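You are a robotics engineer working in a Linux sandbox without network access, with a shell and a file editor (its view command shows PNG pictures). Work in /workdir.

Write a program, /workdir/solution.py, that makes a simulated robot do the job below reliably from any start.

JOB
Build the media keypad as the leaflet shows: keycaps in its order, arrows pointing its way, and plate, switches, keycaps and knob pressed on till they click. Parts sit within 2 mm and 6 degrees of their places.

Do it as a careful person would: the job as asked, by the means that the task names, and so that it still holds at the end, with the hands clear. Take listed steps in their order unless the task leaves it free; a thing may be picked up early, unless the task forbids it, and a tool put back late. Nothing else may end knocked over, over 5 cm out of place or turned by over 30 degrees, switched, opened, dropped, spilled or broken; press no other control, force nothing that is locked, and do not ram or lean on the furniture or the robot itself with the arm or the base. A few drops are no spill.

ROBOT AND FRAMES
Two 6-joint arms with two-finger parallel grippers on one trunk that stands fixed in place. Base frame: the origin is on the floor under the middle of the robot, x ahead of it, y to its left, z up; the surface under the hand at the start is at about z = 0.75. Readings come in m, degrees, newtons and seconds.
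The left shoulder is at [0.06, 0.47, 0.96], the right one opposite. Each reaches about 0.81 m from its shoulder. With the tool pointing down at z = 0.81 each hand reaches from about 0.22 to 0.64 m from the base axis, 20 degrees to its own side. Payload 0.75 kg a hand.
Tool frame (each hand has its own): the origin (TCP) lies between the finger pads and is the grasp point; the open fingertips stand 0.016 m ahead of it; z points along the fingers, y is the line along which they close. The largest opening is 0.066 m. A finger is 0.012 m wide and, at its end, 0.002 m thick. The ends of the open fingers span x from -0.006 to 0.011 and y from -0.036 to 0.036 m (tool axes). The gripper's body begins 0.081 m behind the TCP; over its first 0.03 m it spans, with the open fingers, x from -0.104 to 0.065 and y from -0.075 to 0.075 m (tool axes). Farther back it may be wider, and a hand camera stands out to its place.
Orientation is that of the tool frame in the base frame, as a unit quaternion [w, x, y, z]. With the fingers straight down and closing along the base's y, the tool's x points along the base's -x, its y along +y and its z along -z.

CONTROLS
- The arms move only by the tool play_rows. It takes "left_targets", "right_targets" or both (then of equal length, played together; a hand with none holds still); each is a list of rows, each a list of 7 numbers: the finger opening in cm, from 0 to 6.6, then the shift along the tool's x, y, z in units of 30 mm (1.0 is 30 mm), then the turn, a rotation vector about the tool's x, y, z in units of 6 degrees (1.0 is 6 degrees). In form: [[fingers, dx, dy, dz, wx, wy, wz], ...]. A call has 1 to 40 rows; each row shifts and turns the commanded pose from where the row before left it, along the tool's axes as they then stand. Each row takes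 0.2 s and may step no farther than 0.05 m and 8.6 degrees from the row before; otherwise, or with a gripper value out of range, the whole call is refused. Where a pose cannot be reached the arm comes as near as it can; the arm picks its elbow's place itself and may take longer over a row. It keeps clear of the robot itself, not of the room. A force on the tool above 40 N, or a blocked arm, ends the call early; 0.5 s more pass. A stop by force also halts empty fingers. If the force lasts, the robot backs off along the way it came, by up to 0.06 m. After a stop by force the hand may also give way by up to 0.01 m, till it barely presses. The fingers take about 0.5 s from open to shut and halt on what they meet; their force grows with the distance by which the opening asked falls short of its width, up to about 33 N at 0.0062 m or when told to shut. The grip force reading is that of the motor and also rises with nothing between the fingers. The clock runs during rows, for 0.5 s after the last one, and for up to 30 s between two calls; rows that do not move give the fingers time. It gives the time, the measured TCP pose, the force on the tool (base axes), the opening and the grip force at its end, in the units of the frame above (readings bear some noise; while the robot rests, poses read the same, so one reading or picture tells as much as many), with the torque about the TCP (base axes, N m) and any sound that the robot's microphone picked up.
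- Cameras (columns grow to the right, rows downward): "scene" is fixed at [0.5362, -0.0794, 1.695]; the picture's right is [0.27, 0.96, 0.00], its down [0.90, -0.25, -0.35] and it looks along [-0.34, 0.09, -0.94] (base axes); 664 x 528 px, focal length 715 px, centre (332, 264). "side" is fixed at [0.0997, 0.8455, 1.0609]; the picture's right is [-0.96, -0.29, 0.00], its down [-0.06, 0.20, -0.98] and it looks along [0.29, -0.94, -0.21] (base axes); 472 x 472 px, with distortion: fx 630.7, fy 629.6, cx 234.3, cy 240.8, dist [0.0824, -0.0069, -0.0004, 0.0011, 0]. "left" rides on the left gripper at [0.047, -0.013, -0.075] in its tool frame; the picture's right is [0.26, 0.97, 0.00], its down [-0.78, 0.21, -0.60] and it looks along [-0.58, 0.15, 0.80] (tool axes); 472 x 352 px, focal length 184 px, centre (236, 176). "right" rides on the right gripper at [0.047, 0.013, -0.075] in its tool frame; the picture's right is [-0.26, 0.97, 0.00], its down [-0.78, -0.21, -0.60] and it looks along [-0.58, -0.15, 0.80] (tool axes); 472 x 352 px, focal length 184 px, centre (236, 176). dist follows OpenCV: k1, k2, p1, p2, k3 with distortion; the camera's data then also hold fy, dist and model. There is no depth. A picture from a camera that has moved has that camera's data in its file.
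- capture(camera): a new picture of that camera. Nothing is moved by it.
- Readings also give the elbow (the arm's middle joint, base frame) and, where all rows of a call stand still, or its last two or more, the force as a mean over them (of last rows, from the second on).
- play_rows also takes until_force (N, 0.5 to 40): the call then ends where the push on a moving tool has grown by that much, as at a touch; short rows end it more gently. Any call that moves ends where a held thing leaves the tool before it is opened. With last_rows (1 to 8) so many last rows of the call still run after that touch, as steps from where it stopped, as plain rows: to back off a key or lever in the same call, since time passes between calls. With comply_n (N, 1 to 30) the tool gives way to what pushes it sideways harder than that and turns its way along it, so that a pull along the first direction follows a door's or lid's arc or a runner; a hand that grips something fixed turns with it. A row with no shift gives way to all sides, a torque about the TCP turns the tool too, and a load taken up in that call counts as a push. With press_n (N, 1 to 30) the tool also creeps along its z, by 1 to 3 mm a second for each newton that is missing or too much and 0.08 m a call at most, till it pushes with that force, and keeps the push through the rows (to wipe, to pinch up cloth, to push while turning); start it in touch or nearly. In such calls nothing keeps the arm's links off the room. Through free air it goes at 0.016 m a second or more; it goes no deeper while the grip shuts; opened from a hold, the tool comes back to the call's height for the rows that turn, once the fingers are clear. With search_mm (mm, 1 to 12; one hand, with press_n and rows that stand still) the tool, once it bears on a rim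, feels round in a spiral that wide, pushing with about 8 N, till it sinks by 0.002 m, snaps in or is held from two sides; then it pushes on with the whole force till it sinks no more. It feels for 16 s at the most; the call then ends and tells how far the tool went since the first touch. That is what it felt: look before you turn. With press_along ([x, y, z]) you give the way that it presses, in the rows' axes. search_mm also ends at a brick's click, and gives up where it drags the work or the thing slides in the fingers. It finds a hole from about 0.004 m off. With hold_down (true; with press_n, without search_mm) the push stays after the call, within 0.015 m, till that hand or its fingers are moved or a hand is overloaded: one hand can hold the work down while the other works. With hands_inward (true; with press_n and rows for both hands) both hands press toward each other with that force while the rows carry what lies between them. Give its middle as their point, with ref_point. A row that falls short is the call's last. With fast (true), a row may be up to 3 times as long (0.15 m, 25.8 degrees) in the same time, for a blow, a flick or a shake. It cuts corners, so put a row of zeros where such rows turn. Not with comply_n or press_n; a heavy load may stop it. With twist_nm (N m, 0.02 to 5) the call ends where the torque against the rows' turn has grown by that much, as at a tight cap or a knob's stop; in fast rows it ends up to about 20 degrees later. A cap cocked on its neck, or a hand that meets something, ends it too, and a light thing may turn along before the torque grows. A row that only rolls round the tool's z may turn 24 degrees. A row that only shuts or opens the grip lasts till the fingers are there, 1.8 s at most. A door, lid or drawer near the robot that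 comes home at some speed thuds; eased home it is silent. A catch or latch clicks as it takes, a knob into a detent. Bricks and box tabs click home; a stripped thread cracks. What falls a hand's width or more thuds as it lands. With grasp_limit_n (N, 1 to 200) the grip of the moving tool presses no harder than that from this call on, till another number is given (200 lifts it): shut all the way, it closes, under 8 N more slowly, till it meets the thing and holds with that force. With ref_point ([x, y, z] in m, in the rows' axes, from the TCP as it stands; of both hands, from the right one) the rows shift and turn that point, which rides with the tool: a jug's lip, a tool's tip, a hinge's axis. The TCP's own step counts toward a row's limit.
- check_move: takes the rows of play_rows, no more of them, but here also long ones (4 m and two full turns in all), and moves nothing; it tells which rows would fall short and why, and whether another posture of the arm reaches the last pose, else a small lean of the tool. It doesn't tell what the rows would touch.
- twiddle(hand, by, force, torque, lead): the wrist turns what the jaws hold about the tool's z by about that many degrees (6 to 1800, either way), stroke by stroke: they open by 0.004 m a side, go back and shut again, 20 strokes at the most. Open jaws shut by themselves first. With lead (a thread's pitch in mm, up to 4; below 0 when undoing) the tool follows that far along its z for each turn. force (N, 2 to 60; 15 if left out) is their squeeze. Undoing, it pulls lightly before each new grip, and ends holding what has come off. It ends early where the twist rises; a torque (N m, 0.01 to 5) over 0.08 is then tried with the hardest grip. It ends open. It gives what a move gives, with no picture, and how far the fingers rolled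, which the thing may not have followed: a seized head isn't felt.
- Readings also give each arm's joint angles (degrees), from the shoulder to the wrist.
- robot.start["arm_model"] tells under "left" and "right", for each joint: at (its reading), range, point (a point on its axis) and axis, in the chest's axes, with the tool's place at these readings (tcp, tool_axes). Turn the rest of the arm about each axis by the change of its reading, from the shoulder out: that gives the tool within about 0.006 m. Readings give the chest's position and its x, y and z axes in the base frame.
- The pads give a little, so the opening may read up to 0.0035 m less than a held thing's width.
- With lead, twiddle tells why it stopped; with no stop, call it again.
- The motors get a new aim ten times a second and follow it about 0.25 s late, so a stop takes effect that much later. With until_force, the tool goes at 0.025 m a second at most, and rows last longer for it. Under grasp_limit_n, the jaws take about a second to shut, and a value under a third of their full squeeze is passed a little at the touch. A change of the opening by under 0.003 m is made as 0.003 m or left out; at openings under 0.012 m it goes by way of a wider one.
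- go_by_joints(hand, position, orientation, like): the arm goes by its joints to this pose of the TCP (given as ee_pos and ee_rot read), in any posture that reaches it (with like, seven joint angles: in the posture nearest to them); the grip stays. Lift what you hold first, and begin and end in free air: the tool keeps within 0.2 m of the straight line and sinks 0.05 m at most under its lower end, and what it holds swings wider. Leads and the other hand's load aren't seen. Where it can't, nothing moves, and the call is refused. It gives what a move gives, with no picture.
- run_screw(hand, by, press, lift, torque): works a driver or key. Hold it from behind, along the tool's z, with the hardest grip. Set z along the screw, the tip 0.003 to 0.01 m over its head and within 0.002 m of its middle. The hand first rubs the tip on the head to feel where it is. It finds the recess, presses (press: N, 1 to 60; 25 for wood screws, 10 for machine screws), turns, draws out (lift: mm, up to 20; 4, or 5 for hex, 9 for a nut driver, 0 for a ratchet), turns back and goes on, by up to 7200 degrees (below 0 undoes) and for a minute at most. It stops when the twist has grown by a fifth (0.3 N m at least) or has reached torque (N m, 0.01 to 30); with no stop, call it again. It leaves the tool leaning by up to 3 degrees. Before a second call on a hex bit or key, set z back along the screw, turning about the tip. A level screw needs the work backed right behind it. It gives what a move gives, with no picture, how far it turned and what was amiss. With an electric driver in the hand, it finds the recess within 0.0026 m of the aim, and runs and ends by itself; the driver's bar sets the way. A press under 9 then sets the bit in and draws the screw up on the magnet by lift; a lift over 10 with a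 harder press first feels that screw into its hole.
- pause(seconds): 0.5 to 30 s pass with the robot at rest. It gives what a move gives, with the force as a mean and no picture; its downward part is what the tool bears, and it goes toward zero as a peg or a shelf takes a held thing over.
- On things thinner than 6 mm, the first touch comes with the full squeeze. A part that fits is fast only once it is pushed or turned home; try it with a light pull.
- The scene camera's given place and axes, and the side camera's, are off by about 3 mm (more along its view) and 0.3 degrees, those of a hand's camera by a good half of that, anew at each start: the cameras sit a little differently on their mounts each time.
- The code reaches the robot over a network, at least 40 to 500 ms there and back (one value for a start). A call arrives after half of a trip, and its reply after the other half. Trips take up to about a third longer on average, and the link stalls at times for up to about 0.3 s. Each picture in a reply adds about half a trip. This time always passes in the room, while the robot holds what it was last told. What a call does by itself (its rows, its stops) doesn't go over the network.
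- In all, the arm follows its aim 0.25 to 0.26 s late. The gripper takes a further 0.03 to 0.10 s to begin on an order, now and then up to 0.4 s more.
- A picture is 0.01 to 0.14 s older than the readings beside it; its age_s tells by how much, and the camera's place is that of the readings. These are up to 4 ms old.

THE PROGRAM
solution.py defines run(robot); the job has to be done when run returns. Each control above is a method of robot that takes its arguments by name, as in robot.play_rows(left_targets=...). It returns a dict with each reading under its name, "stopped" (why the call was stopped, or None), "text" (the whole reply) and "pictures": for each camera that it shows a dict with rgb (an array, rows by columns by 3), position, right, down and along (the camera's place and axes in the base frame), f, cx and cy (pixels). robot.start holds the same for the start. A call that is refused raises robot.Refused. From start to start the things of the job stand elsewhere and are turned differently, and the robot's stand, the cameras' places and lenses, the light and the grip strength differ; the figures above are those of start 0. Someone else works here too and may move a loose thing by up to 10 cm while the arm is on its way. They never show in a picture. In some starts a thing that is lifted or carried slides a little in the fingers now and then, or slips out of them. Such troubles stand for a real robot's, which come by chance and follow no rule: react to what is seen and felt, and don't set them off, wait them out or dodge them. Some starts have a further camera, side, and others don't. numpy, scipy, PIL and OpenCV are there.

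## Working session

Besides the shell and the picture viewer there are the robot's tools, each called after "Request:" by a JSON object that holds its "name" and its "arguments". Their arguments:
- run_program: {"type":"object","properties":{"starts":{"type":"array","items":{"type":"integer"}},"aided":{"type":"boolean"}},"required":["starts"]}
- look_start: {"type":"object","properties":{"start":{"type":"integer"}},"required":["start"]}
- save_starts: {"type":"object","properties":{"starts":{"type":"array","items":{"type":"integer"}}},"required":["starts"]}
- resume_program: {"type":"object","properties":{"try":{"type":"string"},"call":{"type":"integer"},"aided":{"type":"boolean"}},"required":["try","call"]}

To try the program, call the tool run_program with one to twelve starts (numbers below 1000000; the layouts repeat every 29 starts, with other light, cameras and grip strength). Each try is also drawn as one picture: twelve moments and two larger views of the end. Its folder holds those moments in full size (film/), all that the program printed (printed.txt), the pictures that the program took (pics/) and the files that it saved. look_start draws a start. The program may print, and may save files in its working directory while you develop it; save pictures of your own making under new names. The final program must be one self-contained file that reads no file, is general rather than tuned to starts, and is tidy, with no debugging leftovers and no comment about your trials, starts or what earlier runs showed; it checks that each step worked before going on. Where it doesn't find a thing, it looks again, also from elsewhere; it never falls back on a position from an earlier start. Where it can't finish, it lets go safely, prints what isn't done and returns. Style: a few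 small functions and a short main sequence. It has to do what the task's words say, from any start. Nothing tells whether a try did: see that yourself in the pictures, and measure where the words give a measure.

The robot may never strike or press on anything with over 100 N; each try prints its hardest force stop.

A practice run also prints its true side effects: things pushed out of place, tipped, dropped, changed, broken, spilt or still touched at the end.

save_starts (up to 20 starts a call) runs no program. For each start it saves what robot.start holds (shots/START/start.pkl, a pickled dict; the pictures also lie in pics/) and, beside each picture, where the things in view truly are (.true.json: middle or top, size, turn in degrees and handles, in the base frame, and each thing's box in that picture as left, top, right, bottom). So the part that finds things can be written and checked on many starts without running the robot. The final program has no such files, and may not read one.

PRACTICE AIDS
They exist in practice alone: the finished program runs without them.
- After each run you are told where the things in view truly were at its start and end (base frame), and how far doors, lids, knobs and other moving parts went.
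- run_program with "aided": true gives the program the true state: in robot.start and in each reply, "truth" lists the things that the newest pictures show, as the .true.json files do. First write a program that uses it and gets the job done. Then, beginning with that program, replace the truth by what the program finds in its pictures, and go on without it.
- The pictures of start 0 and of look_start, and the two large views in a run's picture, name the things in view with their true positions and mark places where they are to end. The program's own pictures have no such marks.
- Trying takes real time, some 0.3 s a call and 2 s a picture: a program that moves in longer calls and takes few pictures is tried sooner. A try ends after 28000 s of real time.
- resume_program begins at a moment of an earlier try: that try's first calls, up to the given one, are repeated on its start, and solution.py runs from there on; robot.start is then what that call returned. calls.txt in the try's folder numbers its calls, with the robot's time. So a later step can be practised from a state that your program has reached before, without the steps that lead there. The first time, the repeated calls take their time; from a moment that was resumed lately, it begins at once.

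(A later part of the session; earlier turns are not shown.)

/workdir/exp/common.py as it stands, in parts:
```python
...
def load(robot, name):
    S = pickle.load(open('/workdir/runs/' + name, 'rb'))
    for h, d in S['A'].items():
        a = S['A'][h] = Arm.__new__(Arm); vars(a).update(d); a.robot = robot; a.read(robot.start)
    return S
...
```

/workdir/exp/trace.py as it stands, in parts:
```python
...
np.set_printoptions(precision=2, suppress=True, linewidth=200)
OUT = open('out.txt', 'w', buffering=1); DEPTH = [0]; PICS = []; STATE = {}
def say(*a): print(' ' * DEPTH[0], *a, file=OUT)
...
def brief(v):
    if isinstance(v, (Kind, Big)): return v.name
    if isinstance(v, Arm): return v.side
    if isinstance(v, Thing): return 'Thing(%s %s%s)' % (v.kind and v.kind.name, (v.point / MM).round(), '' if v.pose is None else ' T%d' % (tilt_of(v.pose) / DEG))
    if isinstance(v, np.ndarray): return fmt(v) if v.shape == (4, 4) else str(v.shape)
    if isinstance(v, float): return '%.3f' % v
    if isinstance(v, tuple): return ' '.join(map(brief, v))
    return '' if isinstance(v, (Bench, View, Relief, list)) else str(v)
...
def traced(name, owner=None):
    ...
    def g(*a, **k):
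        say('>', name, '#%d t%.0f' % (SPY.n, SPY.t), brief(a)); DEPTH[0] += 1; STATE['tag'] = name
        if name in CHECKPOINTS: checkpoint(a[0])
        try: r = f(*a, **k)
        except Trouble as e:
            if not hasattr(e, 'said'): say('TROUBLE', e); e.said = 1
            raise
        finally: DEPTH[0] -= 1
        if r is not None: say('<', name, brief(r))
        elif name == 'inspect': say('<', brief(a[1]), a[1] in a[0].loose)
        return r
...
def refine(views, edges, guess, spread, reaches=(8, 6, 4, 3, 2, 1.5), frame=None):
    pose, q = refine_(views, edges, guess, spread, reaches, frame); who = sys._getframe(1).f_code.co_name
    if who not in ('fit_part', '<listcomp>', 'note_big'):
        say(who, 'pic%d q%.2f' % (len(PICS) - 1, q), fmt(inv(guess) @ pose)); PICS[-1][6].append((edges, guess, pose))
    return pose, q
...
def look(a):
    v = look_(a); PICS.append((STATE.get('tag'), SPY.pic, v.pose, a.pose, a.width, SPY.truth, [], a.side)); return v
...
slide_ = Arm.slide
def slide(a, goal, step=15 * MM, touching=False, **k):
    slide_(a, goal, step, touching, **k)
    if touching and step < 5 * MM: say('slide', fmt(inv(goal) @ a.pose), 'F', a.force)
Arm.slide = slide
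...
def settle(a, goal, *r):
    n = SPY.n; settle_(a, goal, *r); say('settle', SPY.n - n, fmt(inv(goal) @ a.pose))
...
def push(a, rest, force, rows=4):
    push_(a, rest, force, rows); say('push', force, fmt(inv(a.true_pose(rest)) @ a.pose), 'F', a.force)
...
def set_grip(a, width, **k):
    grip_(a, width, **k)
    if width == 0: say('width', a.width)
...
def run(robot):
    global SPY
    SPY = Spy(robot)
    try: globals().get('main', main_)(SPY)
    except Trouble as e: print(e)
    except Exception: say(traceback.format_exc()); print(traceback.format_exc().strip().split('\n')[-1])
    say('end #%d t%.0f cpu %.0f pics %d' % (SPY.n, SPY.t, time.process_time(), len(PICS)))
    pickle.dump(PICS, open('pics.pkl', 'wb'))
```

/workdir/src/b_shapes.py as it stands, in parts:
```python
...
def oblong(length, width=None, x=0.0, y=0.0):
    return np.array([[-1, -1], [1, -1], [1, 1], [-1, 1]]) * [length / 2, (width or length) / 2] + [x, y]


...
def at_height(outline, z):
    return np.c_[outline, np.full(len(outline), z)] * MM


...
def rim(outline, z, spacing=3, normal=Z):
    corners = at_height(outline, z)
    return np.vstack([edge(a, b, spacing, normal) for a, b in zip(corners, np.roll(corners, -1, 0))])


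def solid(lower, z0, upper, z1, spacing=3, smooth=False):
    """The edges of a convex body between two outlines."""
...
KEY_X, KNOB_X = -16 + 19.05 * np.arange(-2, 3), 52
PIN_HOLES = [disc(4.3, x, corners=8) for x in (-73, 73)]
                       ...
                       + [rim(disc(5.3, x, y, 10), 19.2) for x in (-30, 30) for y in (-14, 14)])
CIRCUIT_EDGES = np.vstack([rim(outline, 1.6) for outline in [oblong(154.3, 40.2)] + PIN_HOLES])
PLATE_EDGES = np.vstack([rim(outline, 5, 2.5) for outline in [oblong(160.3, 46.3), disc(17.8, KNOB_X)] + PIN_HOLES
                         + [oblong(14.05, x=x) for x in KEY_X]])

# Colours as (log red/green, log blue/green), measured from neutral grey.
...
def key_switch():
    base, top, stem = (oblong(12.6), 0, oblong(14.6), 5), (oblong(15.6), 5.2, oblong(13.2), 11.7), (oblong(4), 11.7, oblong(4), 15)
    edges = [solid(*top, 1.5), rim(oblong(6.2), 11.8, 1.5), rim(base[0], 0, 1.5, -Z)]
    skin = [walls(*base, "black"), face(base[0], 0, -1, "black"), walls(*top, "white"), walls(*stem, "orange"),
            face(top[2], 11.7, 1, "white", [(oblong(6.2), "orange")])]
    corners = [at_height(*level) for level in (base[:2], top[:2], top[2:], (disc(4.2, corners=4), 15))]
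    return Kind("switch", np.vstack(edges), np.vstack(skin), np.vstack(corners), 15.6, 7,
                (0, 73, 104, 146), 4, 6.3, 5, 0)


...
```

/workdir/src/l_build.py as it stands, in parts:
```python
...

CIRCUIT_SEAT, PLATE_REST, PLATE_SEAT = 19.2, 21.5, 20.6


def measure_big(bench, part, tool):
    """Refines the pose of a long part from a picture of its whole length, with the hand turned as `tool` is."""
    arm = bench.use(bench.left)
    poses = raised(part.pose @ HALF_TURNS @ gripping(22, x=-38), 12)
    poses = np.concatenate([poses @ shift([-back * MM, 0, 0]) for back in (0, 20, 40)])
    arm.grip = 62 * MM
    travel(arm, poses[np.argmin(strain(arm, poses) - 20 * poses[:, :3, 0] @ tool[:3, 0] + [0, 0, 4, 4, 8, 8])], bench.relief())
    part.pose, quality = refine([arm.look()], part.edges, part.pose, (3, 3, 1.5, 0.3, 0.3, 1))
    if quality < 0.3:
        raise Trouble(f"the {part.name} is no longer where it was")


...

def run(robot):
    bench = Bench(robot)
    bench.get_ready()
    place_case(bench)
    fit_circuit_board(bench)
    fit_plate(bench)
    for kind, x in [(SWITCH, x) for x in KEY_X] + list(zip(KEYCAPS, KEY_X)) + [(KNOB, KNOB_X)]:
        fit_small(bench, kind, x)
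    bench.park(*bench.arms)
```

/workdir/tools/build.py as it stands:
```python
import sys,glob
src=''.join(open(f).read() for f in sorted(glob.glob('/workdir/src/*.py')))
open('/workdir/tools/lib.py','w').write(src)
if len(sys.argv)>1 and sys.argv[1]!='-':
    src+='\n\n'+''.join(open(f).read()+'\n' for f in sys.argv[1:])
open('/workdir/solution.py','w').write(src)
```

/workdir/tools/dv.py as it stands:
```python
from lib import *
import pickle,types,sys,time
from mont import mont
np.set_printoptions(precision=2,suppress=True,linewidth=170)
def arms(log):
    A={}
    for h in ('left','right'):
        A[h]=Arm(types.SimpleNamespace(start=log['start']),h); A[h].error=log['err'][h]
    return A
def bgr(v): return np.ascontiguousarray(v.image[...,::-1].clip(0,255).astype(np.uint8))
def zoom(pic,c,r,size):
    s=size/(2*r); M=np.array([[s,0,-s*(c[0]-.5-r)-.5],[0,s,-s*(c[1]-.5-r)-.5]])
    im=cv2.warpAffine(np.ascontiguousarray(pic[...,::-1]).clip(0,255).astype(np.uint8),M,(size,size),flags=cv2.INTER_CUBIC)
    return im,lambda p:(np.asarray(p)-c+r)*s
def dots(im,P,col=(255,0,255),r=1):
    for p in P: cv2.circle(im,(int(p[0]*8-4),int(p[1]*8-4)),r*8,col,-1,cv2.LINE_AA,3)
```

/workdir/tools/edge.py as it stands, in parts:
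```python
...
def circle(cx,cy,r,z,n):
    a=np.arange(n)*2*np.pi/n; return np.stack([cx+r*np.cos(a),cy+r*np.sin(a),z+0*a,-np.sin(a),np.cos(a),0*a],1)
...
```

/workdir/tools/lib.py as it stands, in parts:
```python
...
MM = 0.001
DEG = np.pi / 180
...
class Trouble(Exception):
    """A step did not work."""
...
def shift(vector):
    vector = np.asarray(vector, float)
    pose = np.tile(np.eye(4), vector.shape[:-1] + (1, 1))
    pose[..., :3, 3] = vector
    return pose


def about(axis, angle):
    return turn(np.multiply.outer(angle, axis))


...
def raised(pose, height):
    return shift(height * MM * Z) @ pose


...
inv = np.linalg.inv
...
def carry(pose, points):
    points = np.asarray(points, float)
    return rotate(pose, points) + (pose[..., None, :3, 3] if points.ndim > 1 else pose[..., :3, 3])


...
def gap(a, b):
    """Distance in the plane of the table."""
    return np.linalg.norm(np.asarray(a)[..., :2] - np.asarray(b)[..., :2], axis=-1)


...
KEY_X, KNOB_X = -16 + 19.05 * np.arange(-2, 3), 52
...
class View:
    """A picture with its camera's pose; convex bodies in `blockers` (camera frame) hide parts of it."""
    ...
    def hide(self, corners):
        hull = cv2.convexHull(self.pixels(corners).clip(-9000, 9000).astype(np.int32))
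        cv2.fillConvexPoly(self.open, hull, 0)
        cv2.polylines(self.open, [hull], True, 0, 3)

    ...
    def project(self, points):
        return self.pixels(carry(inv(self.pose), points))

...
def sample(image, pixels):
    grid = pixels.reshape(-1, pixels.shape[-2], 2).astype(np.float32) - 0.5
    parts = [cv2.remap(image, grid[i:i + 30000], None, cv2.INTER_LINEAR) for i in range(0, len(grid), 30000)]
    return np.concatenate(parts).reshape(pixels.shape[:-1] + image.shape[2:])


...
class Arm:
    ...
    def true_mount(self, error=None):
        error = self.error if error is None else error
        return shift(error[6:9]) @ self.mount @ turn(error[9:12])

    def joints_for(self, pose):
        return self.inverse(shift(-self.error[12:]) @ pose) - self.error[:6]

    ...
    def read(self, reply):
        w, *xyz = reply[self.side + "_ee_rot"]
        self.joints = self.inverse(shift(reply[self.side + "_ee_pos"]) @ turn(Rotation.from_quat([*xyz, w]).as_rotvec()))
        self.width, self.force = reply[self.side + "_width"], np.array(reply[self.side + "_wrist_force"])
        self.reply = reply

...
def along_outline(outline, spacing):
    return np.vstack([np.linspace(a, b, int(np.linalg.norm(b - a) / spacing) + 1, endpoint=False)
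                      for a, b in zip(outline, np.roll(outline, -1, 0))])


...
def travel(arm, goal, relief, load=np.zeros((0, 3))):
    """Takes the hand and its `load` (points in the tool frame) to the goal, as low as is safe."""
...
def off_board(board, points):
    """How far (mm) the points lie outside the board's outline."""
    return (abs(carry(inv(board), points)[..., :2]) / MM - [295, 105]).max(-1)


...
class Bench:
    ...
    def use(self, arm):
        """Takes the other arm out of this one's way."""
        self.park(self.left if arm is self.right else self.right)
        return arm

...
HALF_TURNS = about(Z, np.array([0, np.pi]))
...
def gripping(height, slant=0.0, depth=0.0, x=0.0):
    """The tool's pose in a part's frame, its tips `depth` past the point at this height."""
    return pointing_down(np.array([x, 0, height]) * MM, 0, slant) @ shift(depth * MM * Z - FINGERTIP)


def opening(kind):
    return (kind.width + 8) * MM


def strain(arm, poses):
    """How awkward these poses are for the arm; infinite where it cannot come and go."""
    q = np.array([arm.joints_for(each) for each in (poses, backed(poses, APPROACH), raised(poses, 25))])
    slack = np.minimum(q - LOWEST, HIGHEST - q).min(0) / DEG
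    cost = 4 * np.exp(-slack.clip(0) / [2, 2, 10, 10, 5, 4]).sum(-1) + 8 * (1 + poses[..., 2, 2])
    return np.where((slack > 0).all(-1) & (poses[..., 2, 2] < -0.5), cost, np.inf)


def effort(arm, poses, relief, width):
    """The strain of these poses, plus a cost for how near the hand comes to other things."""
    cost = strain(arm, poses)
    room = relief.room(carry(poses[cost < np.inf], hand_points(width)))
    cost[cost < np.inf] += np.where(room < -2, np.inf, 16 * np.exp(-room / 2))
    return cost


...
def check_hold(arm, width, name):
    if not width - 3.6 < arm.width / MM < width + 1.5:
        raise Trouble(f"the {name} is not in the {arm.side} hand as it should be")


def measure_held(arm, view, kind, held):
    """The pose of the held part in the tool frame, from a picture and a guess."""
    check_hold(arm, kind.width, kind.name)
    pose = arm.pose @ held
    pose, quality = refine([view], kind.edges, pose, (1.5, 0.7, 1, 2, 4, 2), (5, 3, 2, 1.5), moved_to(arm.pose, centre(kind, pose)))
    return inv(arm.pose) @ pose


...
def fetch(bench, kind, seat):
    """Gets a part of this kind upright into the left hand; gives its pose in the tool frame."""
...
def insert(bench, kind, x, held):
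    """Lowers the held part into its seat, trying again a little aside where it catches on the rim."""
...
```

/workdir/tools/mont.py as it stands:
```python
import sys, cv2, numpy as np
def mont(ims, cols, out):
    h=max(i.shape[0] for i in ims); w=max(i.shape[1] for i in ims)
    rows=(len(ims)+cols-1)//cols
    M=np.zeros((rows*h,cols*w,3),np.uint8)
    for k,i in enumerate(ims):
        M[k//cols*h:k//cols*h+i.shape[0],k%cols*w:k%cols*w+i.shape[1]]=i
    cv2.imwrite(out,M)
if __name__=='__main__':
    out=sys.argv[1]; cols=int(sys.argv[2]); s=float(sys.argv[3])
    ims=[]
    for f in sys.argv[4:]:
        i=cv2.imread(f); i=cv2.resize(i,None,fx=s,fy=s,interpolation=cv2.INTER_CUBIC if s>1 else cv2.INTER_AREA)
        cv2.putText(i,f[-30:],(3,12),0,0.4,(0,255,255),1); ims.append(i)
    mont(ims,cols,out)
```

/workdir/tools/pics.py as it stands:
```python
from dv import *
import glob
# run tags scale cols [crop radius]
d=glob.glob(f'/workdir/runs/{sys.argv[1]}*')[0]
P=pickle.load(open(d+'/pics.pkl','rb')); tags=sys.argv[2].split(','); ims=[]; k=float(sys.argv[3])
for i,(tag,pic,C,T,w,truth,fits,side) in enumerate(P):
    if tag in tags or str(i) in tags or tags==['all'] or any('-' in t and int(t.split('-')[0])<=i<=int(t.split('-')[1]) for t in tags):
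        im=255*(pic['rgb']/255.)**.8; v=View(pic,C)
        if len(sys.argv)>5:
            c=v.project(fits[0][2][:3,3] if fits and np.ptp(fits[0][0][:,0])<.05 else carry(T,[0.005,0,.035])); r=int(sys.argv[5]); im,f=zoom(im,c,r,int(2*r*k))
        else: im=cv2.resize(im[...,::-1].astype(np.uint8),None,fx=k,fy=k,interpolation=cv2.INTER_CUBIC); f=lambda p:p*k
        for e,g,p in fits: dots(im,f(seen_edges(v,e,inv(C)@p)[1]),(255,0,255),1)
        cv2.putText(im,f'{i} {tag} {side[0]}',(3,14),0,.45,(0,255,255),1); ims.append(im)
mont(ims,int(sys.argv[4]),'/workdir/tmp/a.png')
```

```bash
cd /workdir; cat runs/028_start16/out.txt | head -32; grep -v "^ *\(push\|<\|width\)" runs/028_start8/out.txt | cut -c1-150 | sed -n '4,200p'; cd tools; python3 pics.py 028_start16 all 1 3
```

```text
 > calibrate #3 t4 right [350.2 164.6 761.0 0.0 0.0 -89.9] 
 < calibrate 0.529 
 > calibrate #24 t32 left [350.2 164.6 761.0 0.0 0.0 -89.9] 
 < calibrate 0.683 
 > place_case #44 t54 
 > fit_circuit_board #44 t54 
  > move_big #44 t54  circuit board (2, 4, 4) case
   > measure_big #44 t54  case [285.9 179.2 792.7 -142.3 -110.1 0.0]
    measure_big pic0 q0.82 [-1.3 0.0 0.5 -0.0 -0.1 -0.1]
   > measure_big #46 t59  circuit board [395.5 358.2 781.5 -127.0 -127.5 -0.1]
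    measure_big pic1 q0.69 [2.1 -0.6 0.2 -0.0 -0.2 -0.2]
   settle 2 [-0.2 0.4 0.1 -0.0 -0.0 0.3]
   width 0.0387
   move_big pic2 q0.68 [-2.8 -0.9 0.9 -0.2 -0.3 -0.1]
   settle 5 [0.4 -0.6 0.8 0.0 0.1 0.1]
   slide [0.5 -0.4 -8.1 -0.2 -0.2 -0.0] F [-5.4  7.2 21.9]
 > fit_plate #64 t80 
  > move_big #64 t80  plate (1, 4, 4) circuit board
   > measure_big #64 t80  circuit board [285.5 177.9 799.3 -142.4 -110.0 -0.2]
    measure_big pic3 q0.54 [-1.5 0.4 3.8 0.0 -0.1 0.1]
   > measure_big #66 t82  plate [305.0 357.7 785.3 -127.2 -127.3 -0.1]
    measure_big pic4 q0.77 [1.9 0.1 0.6 -0.0 -0.2 -0.1]
   settle 3 [0.4 -0.4 -0.1 0.2 -0.0 -0.1]
   width 0.0454
   move_big pic5 q0.71 [0.1 0.0 -0.7 -0.3 0.1 0.0]
   settle 5 [0.8 0.1 0.5 -0.2 0.2 0.1]
   slide [2.2 0.6 -1.1 0.2 -0.0 0.3] F [-3.   2.6  9.8]
  > press_home #85 t105 left [287.1 182.7 791.8 0.1 0.0 -104.5] 0.028 12 20 26 31 35 39 44 50 56
   settle 3 [-0.1 -0.0 -0.5 -0.0 -0.2 -0.1]
   slide [1.7 -0.3 -0.5 -0.2 0.1 0.0] F [-0.2  0.6  7.6]
   push 12 [0.0 -0.0 0.0 -0.0 0.0 -0.0] F [ 4.4 -3.2  4.5]
   push 20 [0.1 0.1 -0.0 -0.1 -0.1 0.0] F [ 1.6 -3.  13.5]
 > fit_circuit_board #44 t49 
  > move_big #44 t49  circuit board (2, 4, 4) case
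   > measure_big #44 t49  case [308.7 196.2 792.7 -28.4 177.7 0.0]
    measure_big pic0 q0.77 [0.1 -0.3 0.3 0.1 0.3 -0.1]
   > measure_big #46 t52  circuit board [373.8 347.0 781.5 127.4 127.1 0.0]
    measure_big pic1 q0.67 [1.3 0.6 -0.2 -0.0 -0.1 -0.3]
   settle 1 [-0.6 0.6 0.6 0.1 0.0 0.0]
   move_big pic2 q0.68 [0.4 0.3 -0.1 0.3 0.3 -0.1]
   settle 4 [0.1 -0.4 -0.1 -0.0 -0.1 -0.2]
   slide [-0.5 -0.1 -2.6 -0.1 0.0 -0.2] F [-1.4 -0.7  9.9]
 > fit_plate #62 t75 
  > move_big #62 t75  plate (1, 4, 4) circuit board
   > measure_big #62 t75  circuit board [309.1 196.0 799.1 28.2 -177.5 -0.0]
    measure_big pic3 q0.57 [-0.6 0.3 0.7 0.1 0.3 0.2]
   > measure_big #64 t76  plate [284.0 347.8 785.3 -127.6 -126.9 -0.0]
    measure_big pic4 q0.69 [1.4 0.6 0.8 0.0 -0.0 -0.0]
   settle 2 [-0.6 0.6 -0.3 -0.0 -0.4 -0.5]
   move_big pic5 q0.70 [-0.2 0.3 -0.4 -0.3 -0.2 -0.1]
   settle 2 [-0.2 -0.4 -0.4 -0.1 0.1 0.0]
   slide [-0.4 -0.3 -1.4 -0.1 -0.1 0.0] F [0.2 2.5 6.4]
  > press_home #79 t98 left [305.0 195.0 788.5 0.0 0.6 18.2] 0.028 12 20 26 31 35 39 44 50 56
   settle 4 [0.3 0.1 -0.2 -0.2 -0.1 0.1]
   slide [-1.1 1.0 -1.2 0.2 0.1 -0.3] F [-1.  -0.9  8.6]
   !! 88 ['heard: snap'] None [1.0, -1.6, 13.7]
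 > fit_small #90 t109  switch -54.100
  > inspect #90 t109  Thing(None [412.  42. 767.])
   pic7 white  1.05 T1 | white  0.89 T1 | switch 0.68 T0 | switch 0.68 T0 | switch 0.59 T14
  > inspect #94 t114  Thing(None [408. 106. 767.])
   pic9 switch 0.74 T0 | switch 0.74 T0 | switch 0.57 T0 | switch 0.57 T0 | switch 0.57 T0
  > choose_grasp #98 t120  Thing(switch [406. 104. 768.] T0) [253.6 178.1 783.2 0.0 0.6 18.2]
  > pick_up #98 t120  left Thing(switch [406. 104. 768.] T0) [-3.5 0.0 22.3 -180.0 0.0 0.0]
   pick_up pic10 q0.43 [-0.5 -0.1 0.1 -0.3 -0.2 0.2]
   settle 5 [-0.5 -0.1 0.1 0.0 0.0 -0.0]
   slide [-0.7 -1.7 -0.8 0.4 -0.0 -0.0] F [-2.3  0.8  2.9]
   settle 1 [0.1 0.5 -0.4 0.2 -0.1 -0.0]
   measure_held pic11 q0.57 [0.3 -0.2 0.0 -0.1 -0.2 -0.3]
  > insert #113 t137  switch -54.100 [3.5 0.2 22.5 180.0 0.6 -0.4]
   measure_held pic12 q0.53 [0.3 0.1 0.9 0.1 1.0 0.3]
   insert pic12 q0.66 [0.1 -0.3 -0.2 -0.1 -0.3 -0.1]
   settle 5 [-0.8 -0.5 -0.6 0.1 -0.1 -0.1]
   slide [0.1 -0.5 0.3 -0.1 0.1 0.2] F [ 0.2 -1.   4.4]
   slide [-0.3 -0.4 -1.7 0.0 0.0 -0.2] F [ 0.2 -1.  10.2]
  > press_home #125 t152 left [253.8 177.9 798.7 -0.0 0.3 18.2] 0 8 14 20 26 32 38
   settle 3 [0.4 0.1 -0.5 0.0 0.0 -0.2]
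   slide [1.0 -0.1 -1.2 0.1 0.2 0.1] F [-0.9  0.8  5.9]
   !! 133 ['heard: snap'] None [0.0, -0.1, 5.6]
 > fit_small #135 t162  switch -35.050
  > inspect #135 t162  Thing(None [ 361. -121.  767.])
   pic14 switch 0.87 T0 | switch 0.86 T0 | switch 0.70 T1 | switch 0.70 T0 | switch 0.69 T0
  > choose_grasp #140 t171  Thing(switch [ 360. -121.  767.] T0) [271.9 183.8 782.6 -0.0 0.3 18.2]
  > pick_up #140 t171  right Thing(switch [ 360. -121.  767.] T0) [-0.0 -3.5 20.5 127.3 127.3 -0.0]
   pick_up pic15 q0.46 [0.1 -1.8 0.1 -0.1 -0.3 -0.5]
   settle 1 [-0.8 -0.8 0.4 0.2 -0.1 -0.0]
   slide [-0.5 0.4 -0.2 0.0 -0.0 0.0] F [2.7 0.7 3. ]
   settle 0 [-0.5 0.4 -0.2 0.0 -0.0 0.0]
   measure_held pic16 q0.51 [-0.2 0.3 -0.4 0.1 0.1 -0.1]
  > set_down #150 t182  right switch [4.0 -0.2 20.1 -127.1 -127.2 0.1]
   settle 1 [0.4 0.3 0.6 0.1 -0.0 -0.2]
   slide [0.4 -0.3 0.3 -0.2 0.1 -0.1] F [ -6.9 -13.1   2.9]
  > inspect #156 t192  Thing(switch [315.  22. 769.])
   pic18 switch 0.69 T0 | switch 0.64 T0 | switch 0.57 T0 | switch 0.56 T0 | switch 0.56 T0
  > choose_grasp #161 t203  Thing(switch [314.  22. 769.] T0) [271.9 183.8 782.6 -0.0 0.3 18.2]
  > pick_up #161 t203  left Thing(switch [314.  22. 769.] T0) [0.0 3.5 22.3 -127.3 127.3 0.0]
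   pick_up pic19 q0.48 [0.4 -0.3 -0.1 -0.0 -0.2 -0.3]
   settle 0 [-0.7 0.3 0.3 -0.4 -0.1 -0.3]
   slide [1.0 1.4 1.6 -0.4 -0.1 -0.0] F [-0.2  1.   4.5]
   settle 2 [0.3 0.4 1.7 -0.1 -0.1 0.1]
   measure_held pic20 q0.44 [-0.1 -0.1 -0.3 -1.3 -0.1 -0.1]
  > insert #172 t214  switch -35.050 [3.4 0.1 21.0 126.7 -126.7 -1.6]
   measure_held pic21 q0.48 [0.0 -0.1 -0.0 -0.1 -0.1 0.2]
   insert pic21 q0.55 [0.1 -0.6 -0.1 0.0 0.3 -0.2]
   settle 5 [0.1 -0.4 -0.2 0.3 0.0 0.0]
   slide [-0.1 -0.0 0.3 0.0 -0.0 0.0] F [-0.2 -0.2  4.3]
   slide [0.4 -0.2 -2.0 0.0 0.0 -0.1] F [-1.4  1.2  8.2]
  > press_home #184 t230 left [272.1 183.4 798.7 -0.0 0.6 18.0] 0 8 14 20 26 32 38
   settle 1 [0.2 0.3 0.4 0.1 0.1 -0.0]
   slide [0.7 0.4 -1.1 -0.1 0.2 0.1] F [-1.5  1.   7.9]
   !! 190 ['heard: snap'] None [3.8, -2.8, 9.6]
 > fit_small #192 t239  switch -16.000
  > inspect #192 t239  Thing(None [325. 125. 767.])
   pic23 switch 0.76 T0 | switch 0.76 T0 | switch 0.59 T1 | switch 0.59 T1 | switch 0.59 T1
  > choose_grasp #196 t244  Thing(switch [323. 122. 769.] T0) [290.2 189.3 782.5 -0.0 0.6 18.0]
  > pick_up #196 t244  left Thing(switch [323. 122. 769.] T0) [0.0 3.5 22.3 -127.3 127.3 0.0]
   pick_up pic24 q0.50 [0.2 0.1 -0.0 0.1 -0.1 -0.3]
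   settle 2 [0.1 -0.5 -0.2 0.1 0.1 -0.1]
   slide [0.8 0.2 0.8 -0.1 0.1 0.0] F [-0.6 -0.1  4.1]
   settle 0 [0.8 0.2 0.8 -0.1 0.1 0.0]
   measure_held pic25 q0.43 [0.0 -1.4 0.6 -2.9 -0.1 0.0]
  > insert #207 t257  switch -16.000 [3.8 -0.1 20.4 126.0 -126.1 -3.4]
   measure_held pic26 q0.56 [0.0 0.3 0.6 2.5 0.0 -0.4]
   insert pic26 q0.66 [0.1 0.6 0.1 -0.3 -0.5 0.1]
   settle 5 [0.6 -0.9 -0.9 0.2 0.2 0.0]
   slide [0.7 -0.0 -0.5 0.0 0.1 -0.1] F [ 0.  -0.1  3.5]
   slide [0.7 -0.2 -3.2 0.0 0.1 0.0] F [-4.3  3.6 13. ]
  > press_home #219 t269 left [290.2 189.9 798.5 -0.3 0.0 18.1] 0 8 14 20 26 32 38
   settle 1 [-0.4 -0.0 0.1 0.1 0.0 0.1]
   slide [-0.0 -0.2 -1.3 0.2 -0.1 -0.0] F [0.2 1.4 7.3]
   !! 225 ['heard: snap'] None [1.1, -1.9, 9.4]
 > fit_small #227 t278  switch 3.050
  > inspect #227 t278  Thing(None [442. -49. 756.])
  > inspect #230 t284  Thing(None [238.  73. 767.])
   pic29 switch 0.83 T0 | switch 0.83 T0 | switch 0.67 T0 | switch 0.66 T0 | switch 0.66 T0
  > choose_grasp #235 t295  Thing(switch [236.  71. 769.] T0) [308.3 195.8 782.5 -0.3 0.0 18.1]
  > pick_up #235 t295  left Thing(switch [236.  71. 769.] T0) [3.5 0.0 22.3 0.0 180.0 0.0]
   pick_up pic30 q0.55 [0.7 0.3 -0.0 -0.0 -0.2 0.3]
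   settle 1 [-0.8 0.6 -0.6 -0.1 -0.0 -0.1]
   slide [0.8 -0.4 -0.2 -0.1 -0.0 0.1] F [ 1.2 -0.9  3.9]
   settle 0 [0.8 -0.4 -0.2 -0.1 -0.0 0.1]
   measure_held pic31 q0.42 [-1.6 -0.0 0.7 -0.2 3.0 0.3]
  > insert #245 t306  switch 3.050 [4.1 -0.0 21.2 -0.8 -177.0 -0.2]
   measure_held pic32 q0.47 [0.3 0.0 -0.3 0.1 -0.2 -0.2]
   insert pic32 q0.56 [0.1 -0.5 -0.1 0.1 0.3 -0.2]
   settle 4 [0.6 -0.1 -0.3 0.0 -0.0 -0.3]
   slide [-0.5 -0.1 -1.9 -0.2 -0.0 -0.1] F [ 0.6  0.1 10.2]
   slide [-0.3 0.2 -5.3 -0.1 0.1 -0.0] F [-5.1  5.7 15.1]
   measure_held pic33 q0.55 [0.4 0.1 0.1 -0.4 -3.0 -0.2]
   insert pic33 q0.58 [-0.1 0.1 -0.4 0.1 0.1 0.1]
   settle 4 [0.3 -0.0 -0.1 0.1 0.2 -0.1]
   slide [1.1 0.0 -0.6 -0.2 0.2 -0.2] F [ 0.2 -0.7  4. ]
   slide [0.7 0.2 -2.5 -0.2 0.4 -0.0] F [-2.5  4.2  9.4]
   !! 263 ['heard: snap'] None [-1.3, -0.1, 0.6]
 > fit_small #264 t328  switch 22.100
  > inspect #264 t328  Thing(None [429. -54. 767.])
   pic35 switch 0.87 T0 | switch 0.87 T0 | switch 0.70 T0 | switch 0.70 T0 | switch 0.70 T0
  > choose_grasp #269 t340  Thing(switch [430. -56. 769.] T0) [326.4 201.3 781.8 -0.2 0.5 18.0]
  > pick_up #269 t340  right Thing(switch [430. -56. 769.] T0) [-0.0 -2.3 20.8 124.7 124.7 -5.4]
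   pick_up pic36 q0.55 [-0.4 -0.1 -0.1 -0.2 -0.1 0.4]
   settle 1 [0.7 0.4 -0.2 -0.2 0.2 0.1]
   slide [-4.3 -0.2 -3.4 -0.1 -0.6 -0.1] F [-6.6 -7.9  2.8]
   settle 1 [-0.1 -0.3 1.5 -0.0 -0.2 -0.0]
   measure_held pic37 q0.44 [0.2 -0.3 -0.8 -2.0 -0.0 -0.0]
  > set_down #280 t354  right switch [2.9 0.2 19.3 -125.7 -125.6 3.4]
   settle 5 [0.4 -0.1 1.1 0.1 -0.0 0.1]
   slide [-0.5 -0.2 0.1 -0.0 -0.1 0.0] F [ -7.3 -14.2   2.9]
  > inspect #290 t364  Thing(switch [315.  22. 768.])
   pic39 switch 0.56 T0 | switch 0.55 T0 | switch 0.47 T6 | switch 0.46 T5 | switch 0.46 T6
  > choose_grasp #295 t375  Thing(switch [316.  24. 767.] T0) [326.4 201.3 781.8 -0.2 0.5 18.0]
  > pick_up #295 t375  left Thing(switch [316.  24. 767.] T0) [0.0 3.5 22.3 -127.3 127.3 0.0]
   pick_up pic40 q0.45 [0.6 -0.4 0.0 0.2 -0.1 -0.0]
   settle 4 [-0.1 0.1 -0.0 -0.2 -0.2 0.2]
   slide [-0.3 0.4 -1.7 0.2 0.2 0.2] F [-0.3  0.4  3.2]
   settle 1 [-0.1 0.2 -0.5 -0.1 -0.0 0.2]
   measure_held pic41 q0.47 [-0.3 0.4 -0.3 0.7 0.0 -0.6]
  > insert #309 t388  switch 22.100 [3.1 0.3 23.2 -127.4 126.8 -1.1]
   measure_held pic42 q0.53 [0.1 -1.1 1.0 -2.2 0.2 0.0]
   insert pic42 q0.71 [-0.1 0.2 0.3 -0.2 -0.3 0.1]
   settle 2 [-0.3 -0.4 -0.4 0.1 -0.1 0.0]
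   slide [-0.2 -0.2 -2.4 0.1 -0.1 0.1] F [ 1.1 -0.1  3.3]
   slide [-0.1 -0.2 -1.5 0.1 0.1 -0.2] F [ 0.5 -0.1  4. ]
  > press_home #318 t398 left [326.2 201.5 798.3 -0.3 0.1 18.0] 0 8 14 20 26 32 38
   settle 2 [0.4 0.5 -0.3 -0.1 0.3 -0.1]
   slide [-0.5 -1.6 -1.6 0.2 -0.2 0.2] F [1.1 0.4 5.9]
   !! 325 ['heard: snap'] None [0.7, -2.5, 5.6]
 > fit_small #327 t408  blue keycap -54.100
  > inspect #327 t408  Thing(None [356.  50. 767.])
   pic44 blue k 1.18 T0 | blue k 1.17 T0 | blue k 1.07 T4 | blue k 1.07 T4 | blue k 1.07 T4
  > choose_grasp #331 t412  Thing(blue keycap [358.  52. 766.] T0) [253.8 178.0 793.0 -0.3 0.1 18.0]
  > pick_up #331 t412  left Thing(blue keycap [358.  52. 766.] T0) [3.5 0.0 18.0 0.0 180.0 0.0]
   pick_up pic45 q0.63 [-0.8 0.1 0.0 -0.3 -0.2 -0.6]
   settle 0 [0.2 0.7 -0.4 0.1 -0.1 0.0]
   slide [0.3 0.6 0.3 0.2 -0.1 0.1] F [ 0.2 -0.8  3.6]
   settle 0 [0.3 0.6 0.3 0.2 -0.1 0.1]
   measure_held pic46 q0.62 [0.4 0.4 -0.6 -0.2 0.9 0.1]
  > insert #340 t428  blue keycap -54.100 [2.4 0.4 17.8 -0.2 -179.2 -0.3]
   measure_held pic47 q0.63 [0.0 0.0 0.1 0.1 -1.0 -0.1]
   insert pic47 q0.54 [0.1 -0.3 0.1 0.0 -0.1 0.0]
   settle 2 [0.1 -0.4 -0.1 0.3 0.3 -0.0]
   slide [-0.1 -3.0 -1.3 0.8 -0.2 0.4] F [ 0.6 -1.5  3.9]
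   slide [-0.7 -2.5 -3.1 0.8 -0.4 0.3] F [ 0.4 -2.   9.2]
  > press_home #349 t442 left [254.0 177.8 803.1 -0.2 0.1 18.0] 0 8 14 20 26 32 38
   settle 2 [-0.5 0.1 -0.1 -0.1 -0.1 -0.4]
   slide [0.3 1.2 -1.1 -0.3 -0.0 0.1] F [-0.7  3.2  7.3]
  TROUBLE the blue keycap did not click
 end #362 t456 cpu 23 pics 48
```

View /workdir/tmp/a.png

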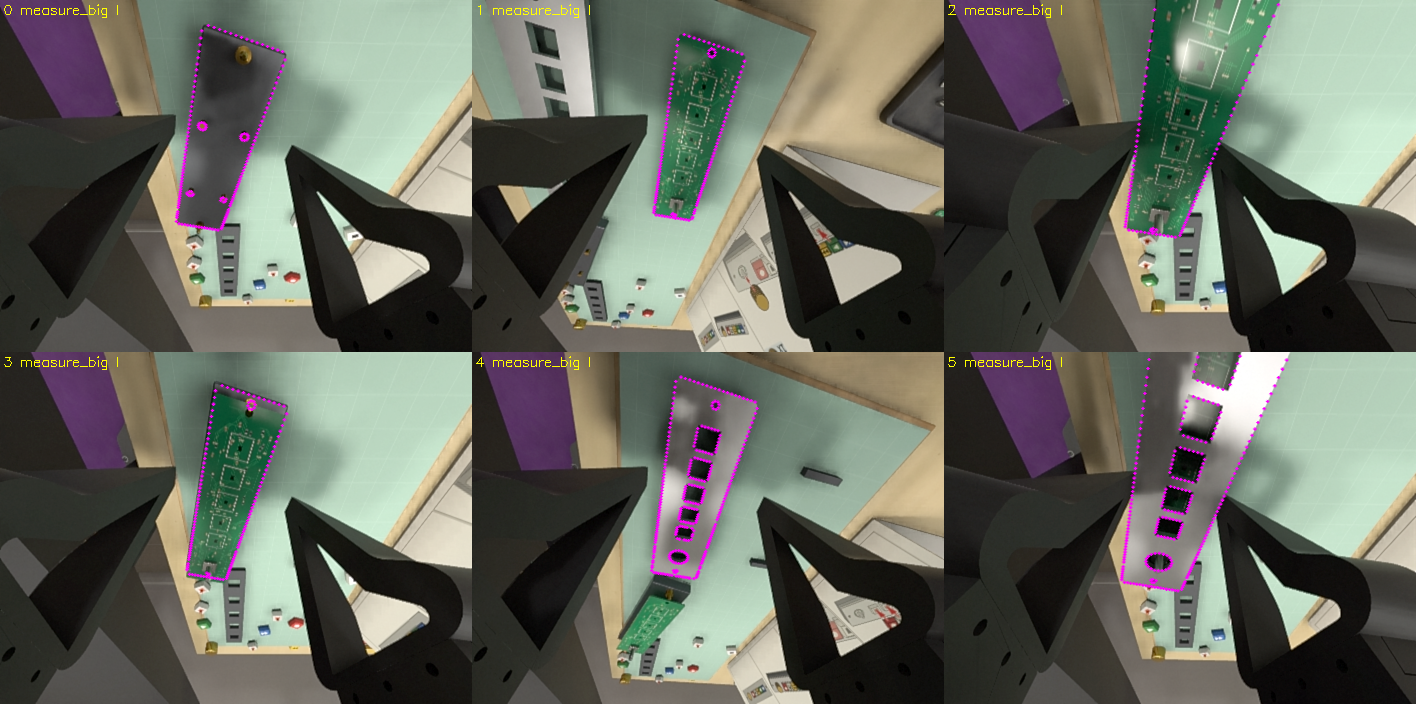

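```bash
cd /workdir/tools; cat > t_x.py <<'E'
from dv import *
ims=[]
for run,i in (('028_start16',1),('028_start8',1),('028_start8',2)):
    tag,pic,C,T,w,truth,fits,side=pickle.load(open(f'/workdir/runs/{run}/pics.pkl','rb'))[i]; v=View(pic,C); F=fits[0][2]@shift([0,0,.0016])
    g=np.stack(np.meshgrid(np.arange(-80,80,.125),np.arange(-22,22,.125)),-1)*MM
    px=v.project(carry(F,np.insert(g,2,0,axis=-1).reshape(-1,3))).reshape(g.shape); im=sample(pic['rgb'].astype(np.float32),px); im=np.ascontiguousarray((255*(im/255)**.7)[...,::-1].astype(np.uint8))
    for x in list(KEY_X)+[52]:
        for dx in (-7,7):
            for dy in (-7,7): cv2.circle(im,(int((x+dx+80)*8),int((dy+22)*8)),2,(255,0,255),-1)
    ims.append(im)
cv2.imwrite('/workdir/tmp/b.png',np.vstack(ims))
E
python3 t_x.py; python3 pics.py 028_start8 46,47,42 3 3 75
```

```text
(no output)
```

View /workdir/tmp/b.png

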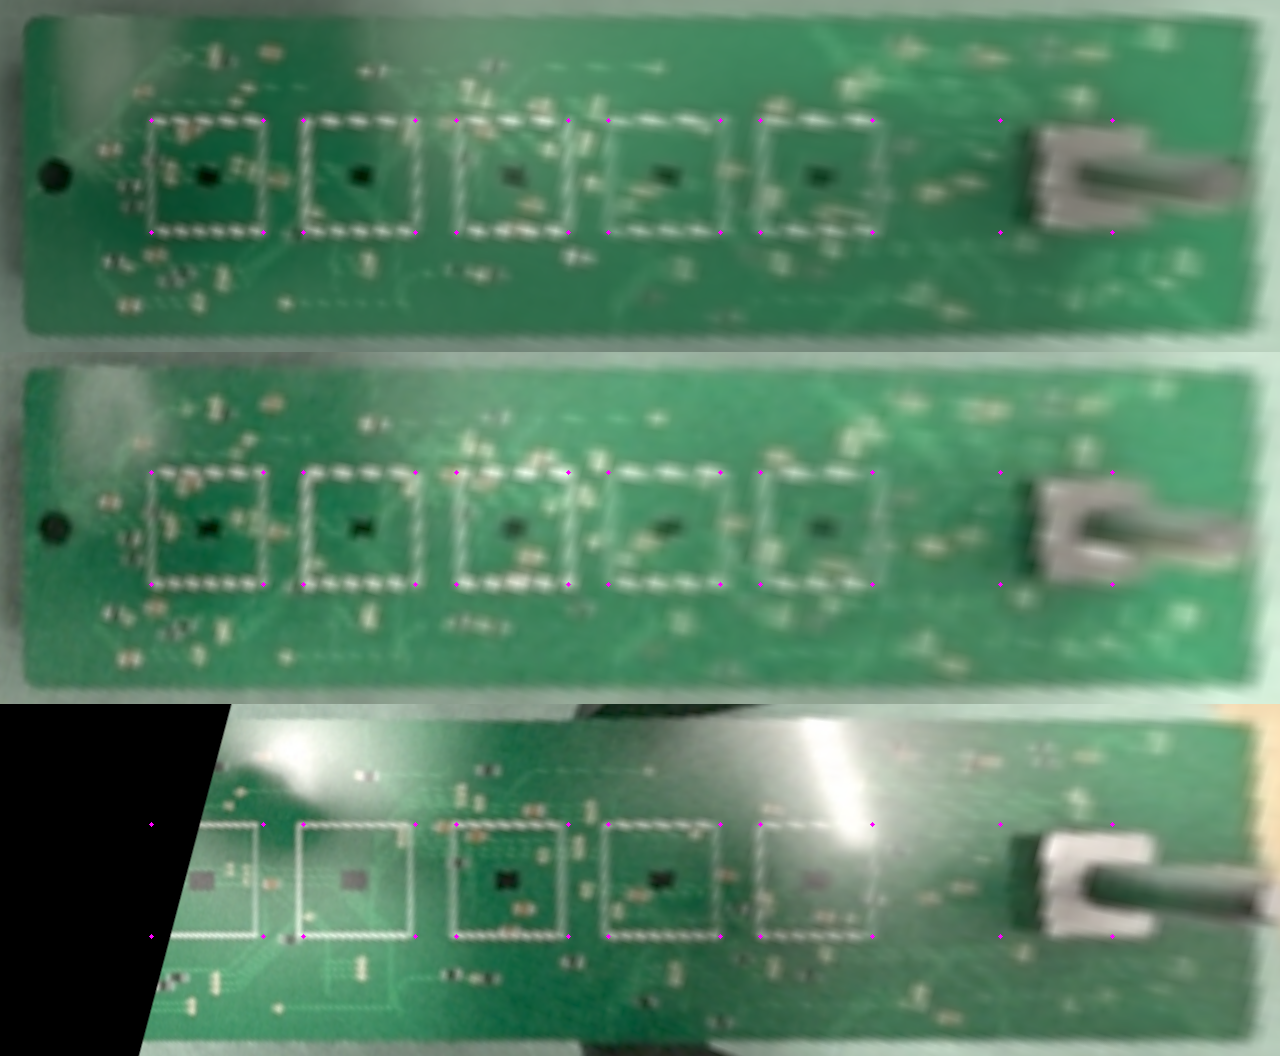

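View /workdir/tmp/a.png

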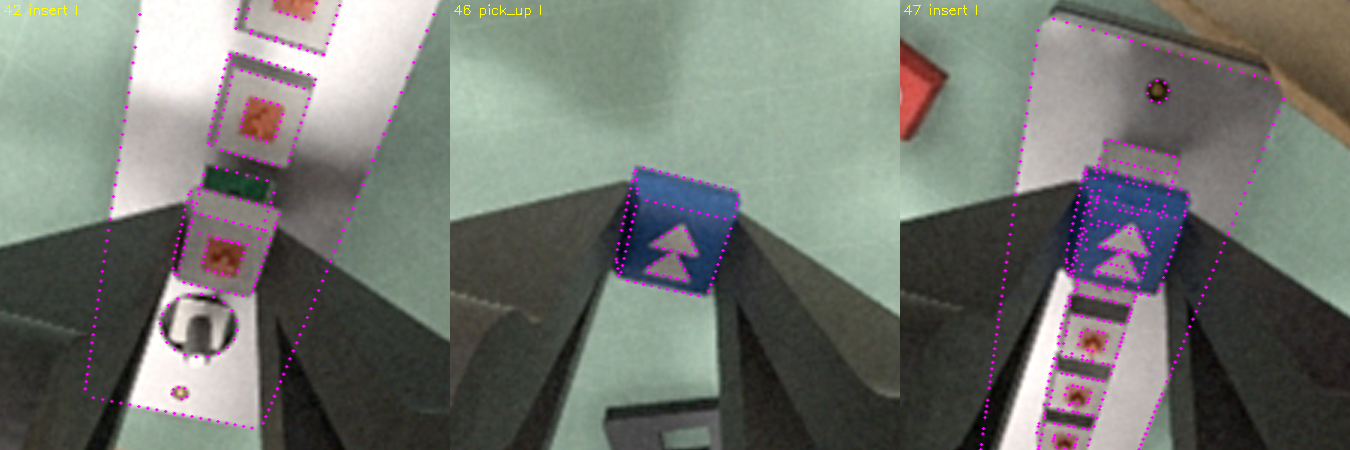

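```bash
cd /workdir; python3 - <<'E'
p='src/b_shapes.py'; s=open(p).read()
s=s.replace('''CIRCUIT_EDGES = np.vstack([rim(outline, 1.6) for outline in [oblong(154.3, 40.2)] + PIN_HOLES])
''','''CIRCUIT_EDGES = np.vstack([rim(outline, 1.6) for outline in [oblong(154.3, 40.2)] + PIN_HOLES]
                          + [rim(oblong(*size, x), 1.6, 2) for x in KEY_X for size in ((3.2, 2.6), (12.7, 12.7), (15.3, 15.3))]
                          + [solid(oblong(12, x=KNOB_X), 1.6, oblong(12, x=KNOB_X), 8, 2)])
''')
s=s.replace("4, 6.3, 5, 0)","4, 7, 5, 0)")
open(p,'w').write(s)
p='src/l_build.py'; s=open(p).read()
a=s.index('def measure_big(')
s=s[:a]+'''ASIDE = np.array([(0, 0), (0, 0), (1, 0), (-1, 0), (0, 1), (0, -1), (1.5, 1), (-1.5, -1), (1.5, -1), (-1.5, 1)]) * MM


def lower(arm, goal, entry):
    """Lowers the held part, which meets its counterpart `entry` mm above the goal; gives how far above it stays."""
    arm.settle(raised(goal, entry + 2.5))
    arm.slide(raised(goal, entry - 2), 1.5 * MM, touching=True)
    arm.slide(raised(goal, -1), 1.5 * MM, touching=True)
    return (arm.pose[2, 3] - goal[2, 3]) / MM


def push_till_click(arm, forces):
    rest, clicks = arm.joints, arm.clicks
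    for force in forces:
        if arm.clicks == clicks:
            arm.push(rest, force, 3)
    arm.push(rest, 0)


def press_on(arm, top, width, forces):
    """Presses on this spot with the fingertips, harder and harder till it clicks."""
    poses = top @ HALF_TURNS @ gripping(0)
    goal = poses[np.argmin(strain(arm, poses) + abs(arm.joints_for(poses) - arm.joints).max(1))]
    arm.set_grip(width)
    arm.slide(raised(goal, 8))
    arm.settle(raised(goal, 5))
    arm.slide(goal, 2 * MM, touching=True)
    push_till_click(arm, forces)
    arm.slide(raised(goal, 20), touching=True)


def measure_big(bench, part, tool):
    """Refines the pose of a long part from a picture of its whole length, with the hand turned as `tool` is."""
    arm = bench.use(bench.left)
    poses = raised(part.pose @ HALF_TURNS @ gripping(22, x=-38), 12)
    poses = np.concatenate([poses @ shift([-back * MM, 0, 0]) for back in (0, 20, 40)])
    arm.grip = 62 * MM
    travel(arm, poses[np.argmin(strain(arm, poses) - 20 * poses[:, :3, 0] @ tool[:3, 0] + [0, 0, 4, 4, 8, 8])], bench.relief())
    part.pose, quality = refine([arm.look()], part.edges, part.pose, (3, 3, 1.5, 0.3, 0.3, 1))
    if quality < 0.3:
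        raise Trouble(f"the {part.name} is no longer where it was")


def move_big(bench, part, places, base=None, entry=4):
    """Carries a long part to the handiest of these places, which lie on the part `base` if one is given."""
    arm, relief = bench.left, bench.relief(without=part)
    frame = lambda: base.pose if base else np.eye(4)
    grasps = np.concatenate([HALF_TURNS @ gripping(part.hold, x=x) for x in (0, -15, 15)])
    costs = effort(arm, part.pose @ grasps, relief, 60 * MM) + abs(grasps[:, 0, 3]) / 0.01
    costs = costs + strain(arm, frame() @ places[:, None] @ grasps)
    if costs.min() == np.inf:
        raise Trouble(f"the left hand cannot get at the {part.name}")
    place, grasp = np.unravel_index(np.argmin(costs), costs.shape)
    place, grasp = places[place], grasps[grasp]
    if base:
        measure_big(bench, base, base.pose @ place @ grasp)
    measure_big(bench, part, part.pose @ grasp)
    arm.slide(raised(part.pose @ grasp, 14))
    arm.settle(part.pose @ grasp, MM)
    arm.set_grip(0)
    check_hold(arm, part.width, part.name)
    held, place = inv(arm.pose) @ part.pose, frame() @ place
    arm.slide(raised(arm.pose, 45), touching=True)
    travel(arm, raised(place @ inv(held), 25), relief, carry(held, at_height(along_outline(oblong(160, 46), 8), 0)))
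    for aside in ASIDE:
        arm.slide(raised(place @ inv(held), entry + 7), touching=True)
        check_hold(arm, part.width, part.name)
        pose, quality = refine([arm.look()], part.edges, arm.pose @ held, (2, 1, 1.5, 1, 1.5, 1), (4, 3, 2, 1.5))
        held = inv(arm.pose) @ pose
        goal = place @ shift([*aside, 0]) @ inv(held)
        if lower(arm, goal, entry) < entry / 2:
            break
    arm.set_grip((part.width + 9) * MM)
    arm.slide(raised(goal, 35), touching=True)
    part.pose = place


def place_case(bench):
    """Draws the case nearer if the left hand could not work on all of it."""
    far = lambda poses: gap(carry(poses, at_height(oblong(110, 1), 0)), bench.left.shoulder).max(-1)
    if far(bench.case.pose) > 0.575:
        x, y, yaw = np.mgrid[-200:100:8, -70:71:8, 0:180:15].reshape(3, -1)
        places = bench.board @ shift(np.c_[x, y, 0 * x] * MM) @ about(Z, yaw * DEG)
        body = carry(places, at_height(np.vstack([along_outline(oblong(160, y), 8) for y in (1, 24, 46)]), 1))
        room = bench.relief(without=bench.case).room(body) - 99 * (off_board(bench.board, body).max(1) > 0)
        cost = np.maximum(far(places) - 0.52, 0) / 0.01 + 16 * np.exp(-room / 3) + gap(places[:, :3, 3], bench.case.pose[:3, 3]) / 0.05
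        move_big(bench, bench.case, places[np.argmin(cost)] @ HALF_TURNS)


def fit_circuit_board(bench):
    move_big(bench, bench.circuit, raised(HALF_TURNS, CIRCUIT_SEAT), bench.case, PIN_TOP - CIRCUIT_SEAT)
    bench.big.remove(bench.case)
    bench.circuit.height = CIRCUIT_SEAT


def fit_plate(bench):
    move_big(bench, bench.plate, raised(HALF_TURNS[:1], PLATE_REST - CIRCUIT_SEAT), bench.circuit, PIN_TOP - PLATE_REST)
    bench.big.remove(bench.circuit)
    bench.plate.height, clicks = PLATE_SEAT, bench.left.clicks
    press_on(bench.left, raised(bench.plate.pose, 5), 28 * MM, (12, 20, 26, 31, 35, 39, 44, 50, 56))
    if bench.left.clicks == clicks:
        raise Trouble("the plate did not click")
    bench.plate.pose = raised(bench.plate.pose, PLATE_SEAT - PLATE_REST)


def insert(bench, kind, x, held):
    """Pushes the held part into its seat till it clicks, trying again a little aside where it catches."""
    arm, plate, clicks = bench.left, bench.plate, bench.left.clicks
    seats = shift(np.array([x, 0, kind.seat]) * MM) @ about(Z, np.arange(kind.turns) * 2 * np.pi / kind.turns)
    poses = seats @ inv(held)
    seat = seats[np.argmin(strain(arm, plate.pose @ poses) + 50 * abs(poses[:, 0, 1]))]
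    travel(arm, raised(plate.pose @ seat @ inv(held), kind.entry + 20), bench.relief(without=plate), carry(held, kind.corners))
    for aside in ASIDE:
        arm.slide(raised(plate.pose @ seat @ inv(held), kind.entry + 6), touching=True)
        view = arm.look()
        held = measure_held(arm, view, kind, held)
        view.hide(carry(inv(arm.true_mount()) @ held, kind.corners))
        plate.pose, quality = refine([view], plate.edges, plate.pose, (2, 2, 0.5, 0.4, 0.4, 1), (5, 3, 2, 1.5))
        goal = plate.pose @ shift([*aside, 0]) @ seat @ inv(held)
        if lower(arm, goal, kind.entry) < kind.entry - 1.5 and arm.clicks == clicks:
            push_till_click(arm, (14, 20, 26, 32))
        if arm.clicks > clicks:
            arm.set_grip(opening(kind) + 4 * MM)
            arm.slide(raised(goal, 22), touching=True)
            return
    raise Trouble(f"the {kind.name} would not go in")


def fit_small(bench, kind, x):
    seat = shift(np.array([x, 0, kind.seat]) * MM)
    insert(bench, kind, x, fetch(bench, kind, bench.plate.pose @ seat))
    own = kind.edges + np.pad(seat[:3, 3], (0, 10))
    covered = (abs(bench.plate.edges[:, :2] - seat[:2, 3]) < (kind.width / 2 + 0.5) * MM).all(1)
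    bench.plate.edges = np.vstack([bench.plate.edges[~covered], own[own[:, 2] > 5.1 * MM]])


'''+s[s.index('def run(robot)'):]
s=s.replace("CIRCUIT_SEAT, PLATE_REST, PLATE_SEAT = 19.2, 21.5, 20.6\n\n\n","CIRCUIT_SEAT, PLATE_SEAT, PLATE_REST, PIN_TOP = 19.2, 20.6, 21.5, 25\n")
open(p,'w').write(s)
p='exp/trace.py'; s=open(p).read()
s=s.replace('press_home','press_on lower')
s=s.replace('''    slide_(a, goal, step, touching, **k)
''','''    before, aim0, lead = a.joints, a.aim, a.lead.copy(); slide_(a, goal, step, touching, **k); MOVES.append((a.side, SPY.n, STATE['tag'], touching, before, aim0, a.joints_for(goal), a.aim, a.joints, lead, a.force, a.width))
''').replace("PICS = []","PICS = []; MOVES = []").replace("pickle.dump(PICS, open('pics.pkl', 'wb'))","pickle.dump(PICS, open('pics.pkl', 'wb')); pickle.dump(MOVES, open('moves.pkl', 'wb'))")
s=s.replace("say('>', name, '#%d t%.0f' % (SPY.n, SPY.t), brief(a))","say('>', name, '#%d t%.0f' % (SPY.n, SPY.t), brief(tuple(x for x in a if not isinstance(x, np.ndarray))))")
open(p,'w').write(s)
E
python3 tools/build.py exp/trace.py; cd /tmp && python3 -c "
import sys; sys.path.insert(0,'/workdir'); import solution"
```

```text
(no output)
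```

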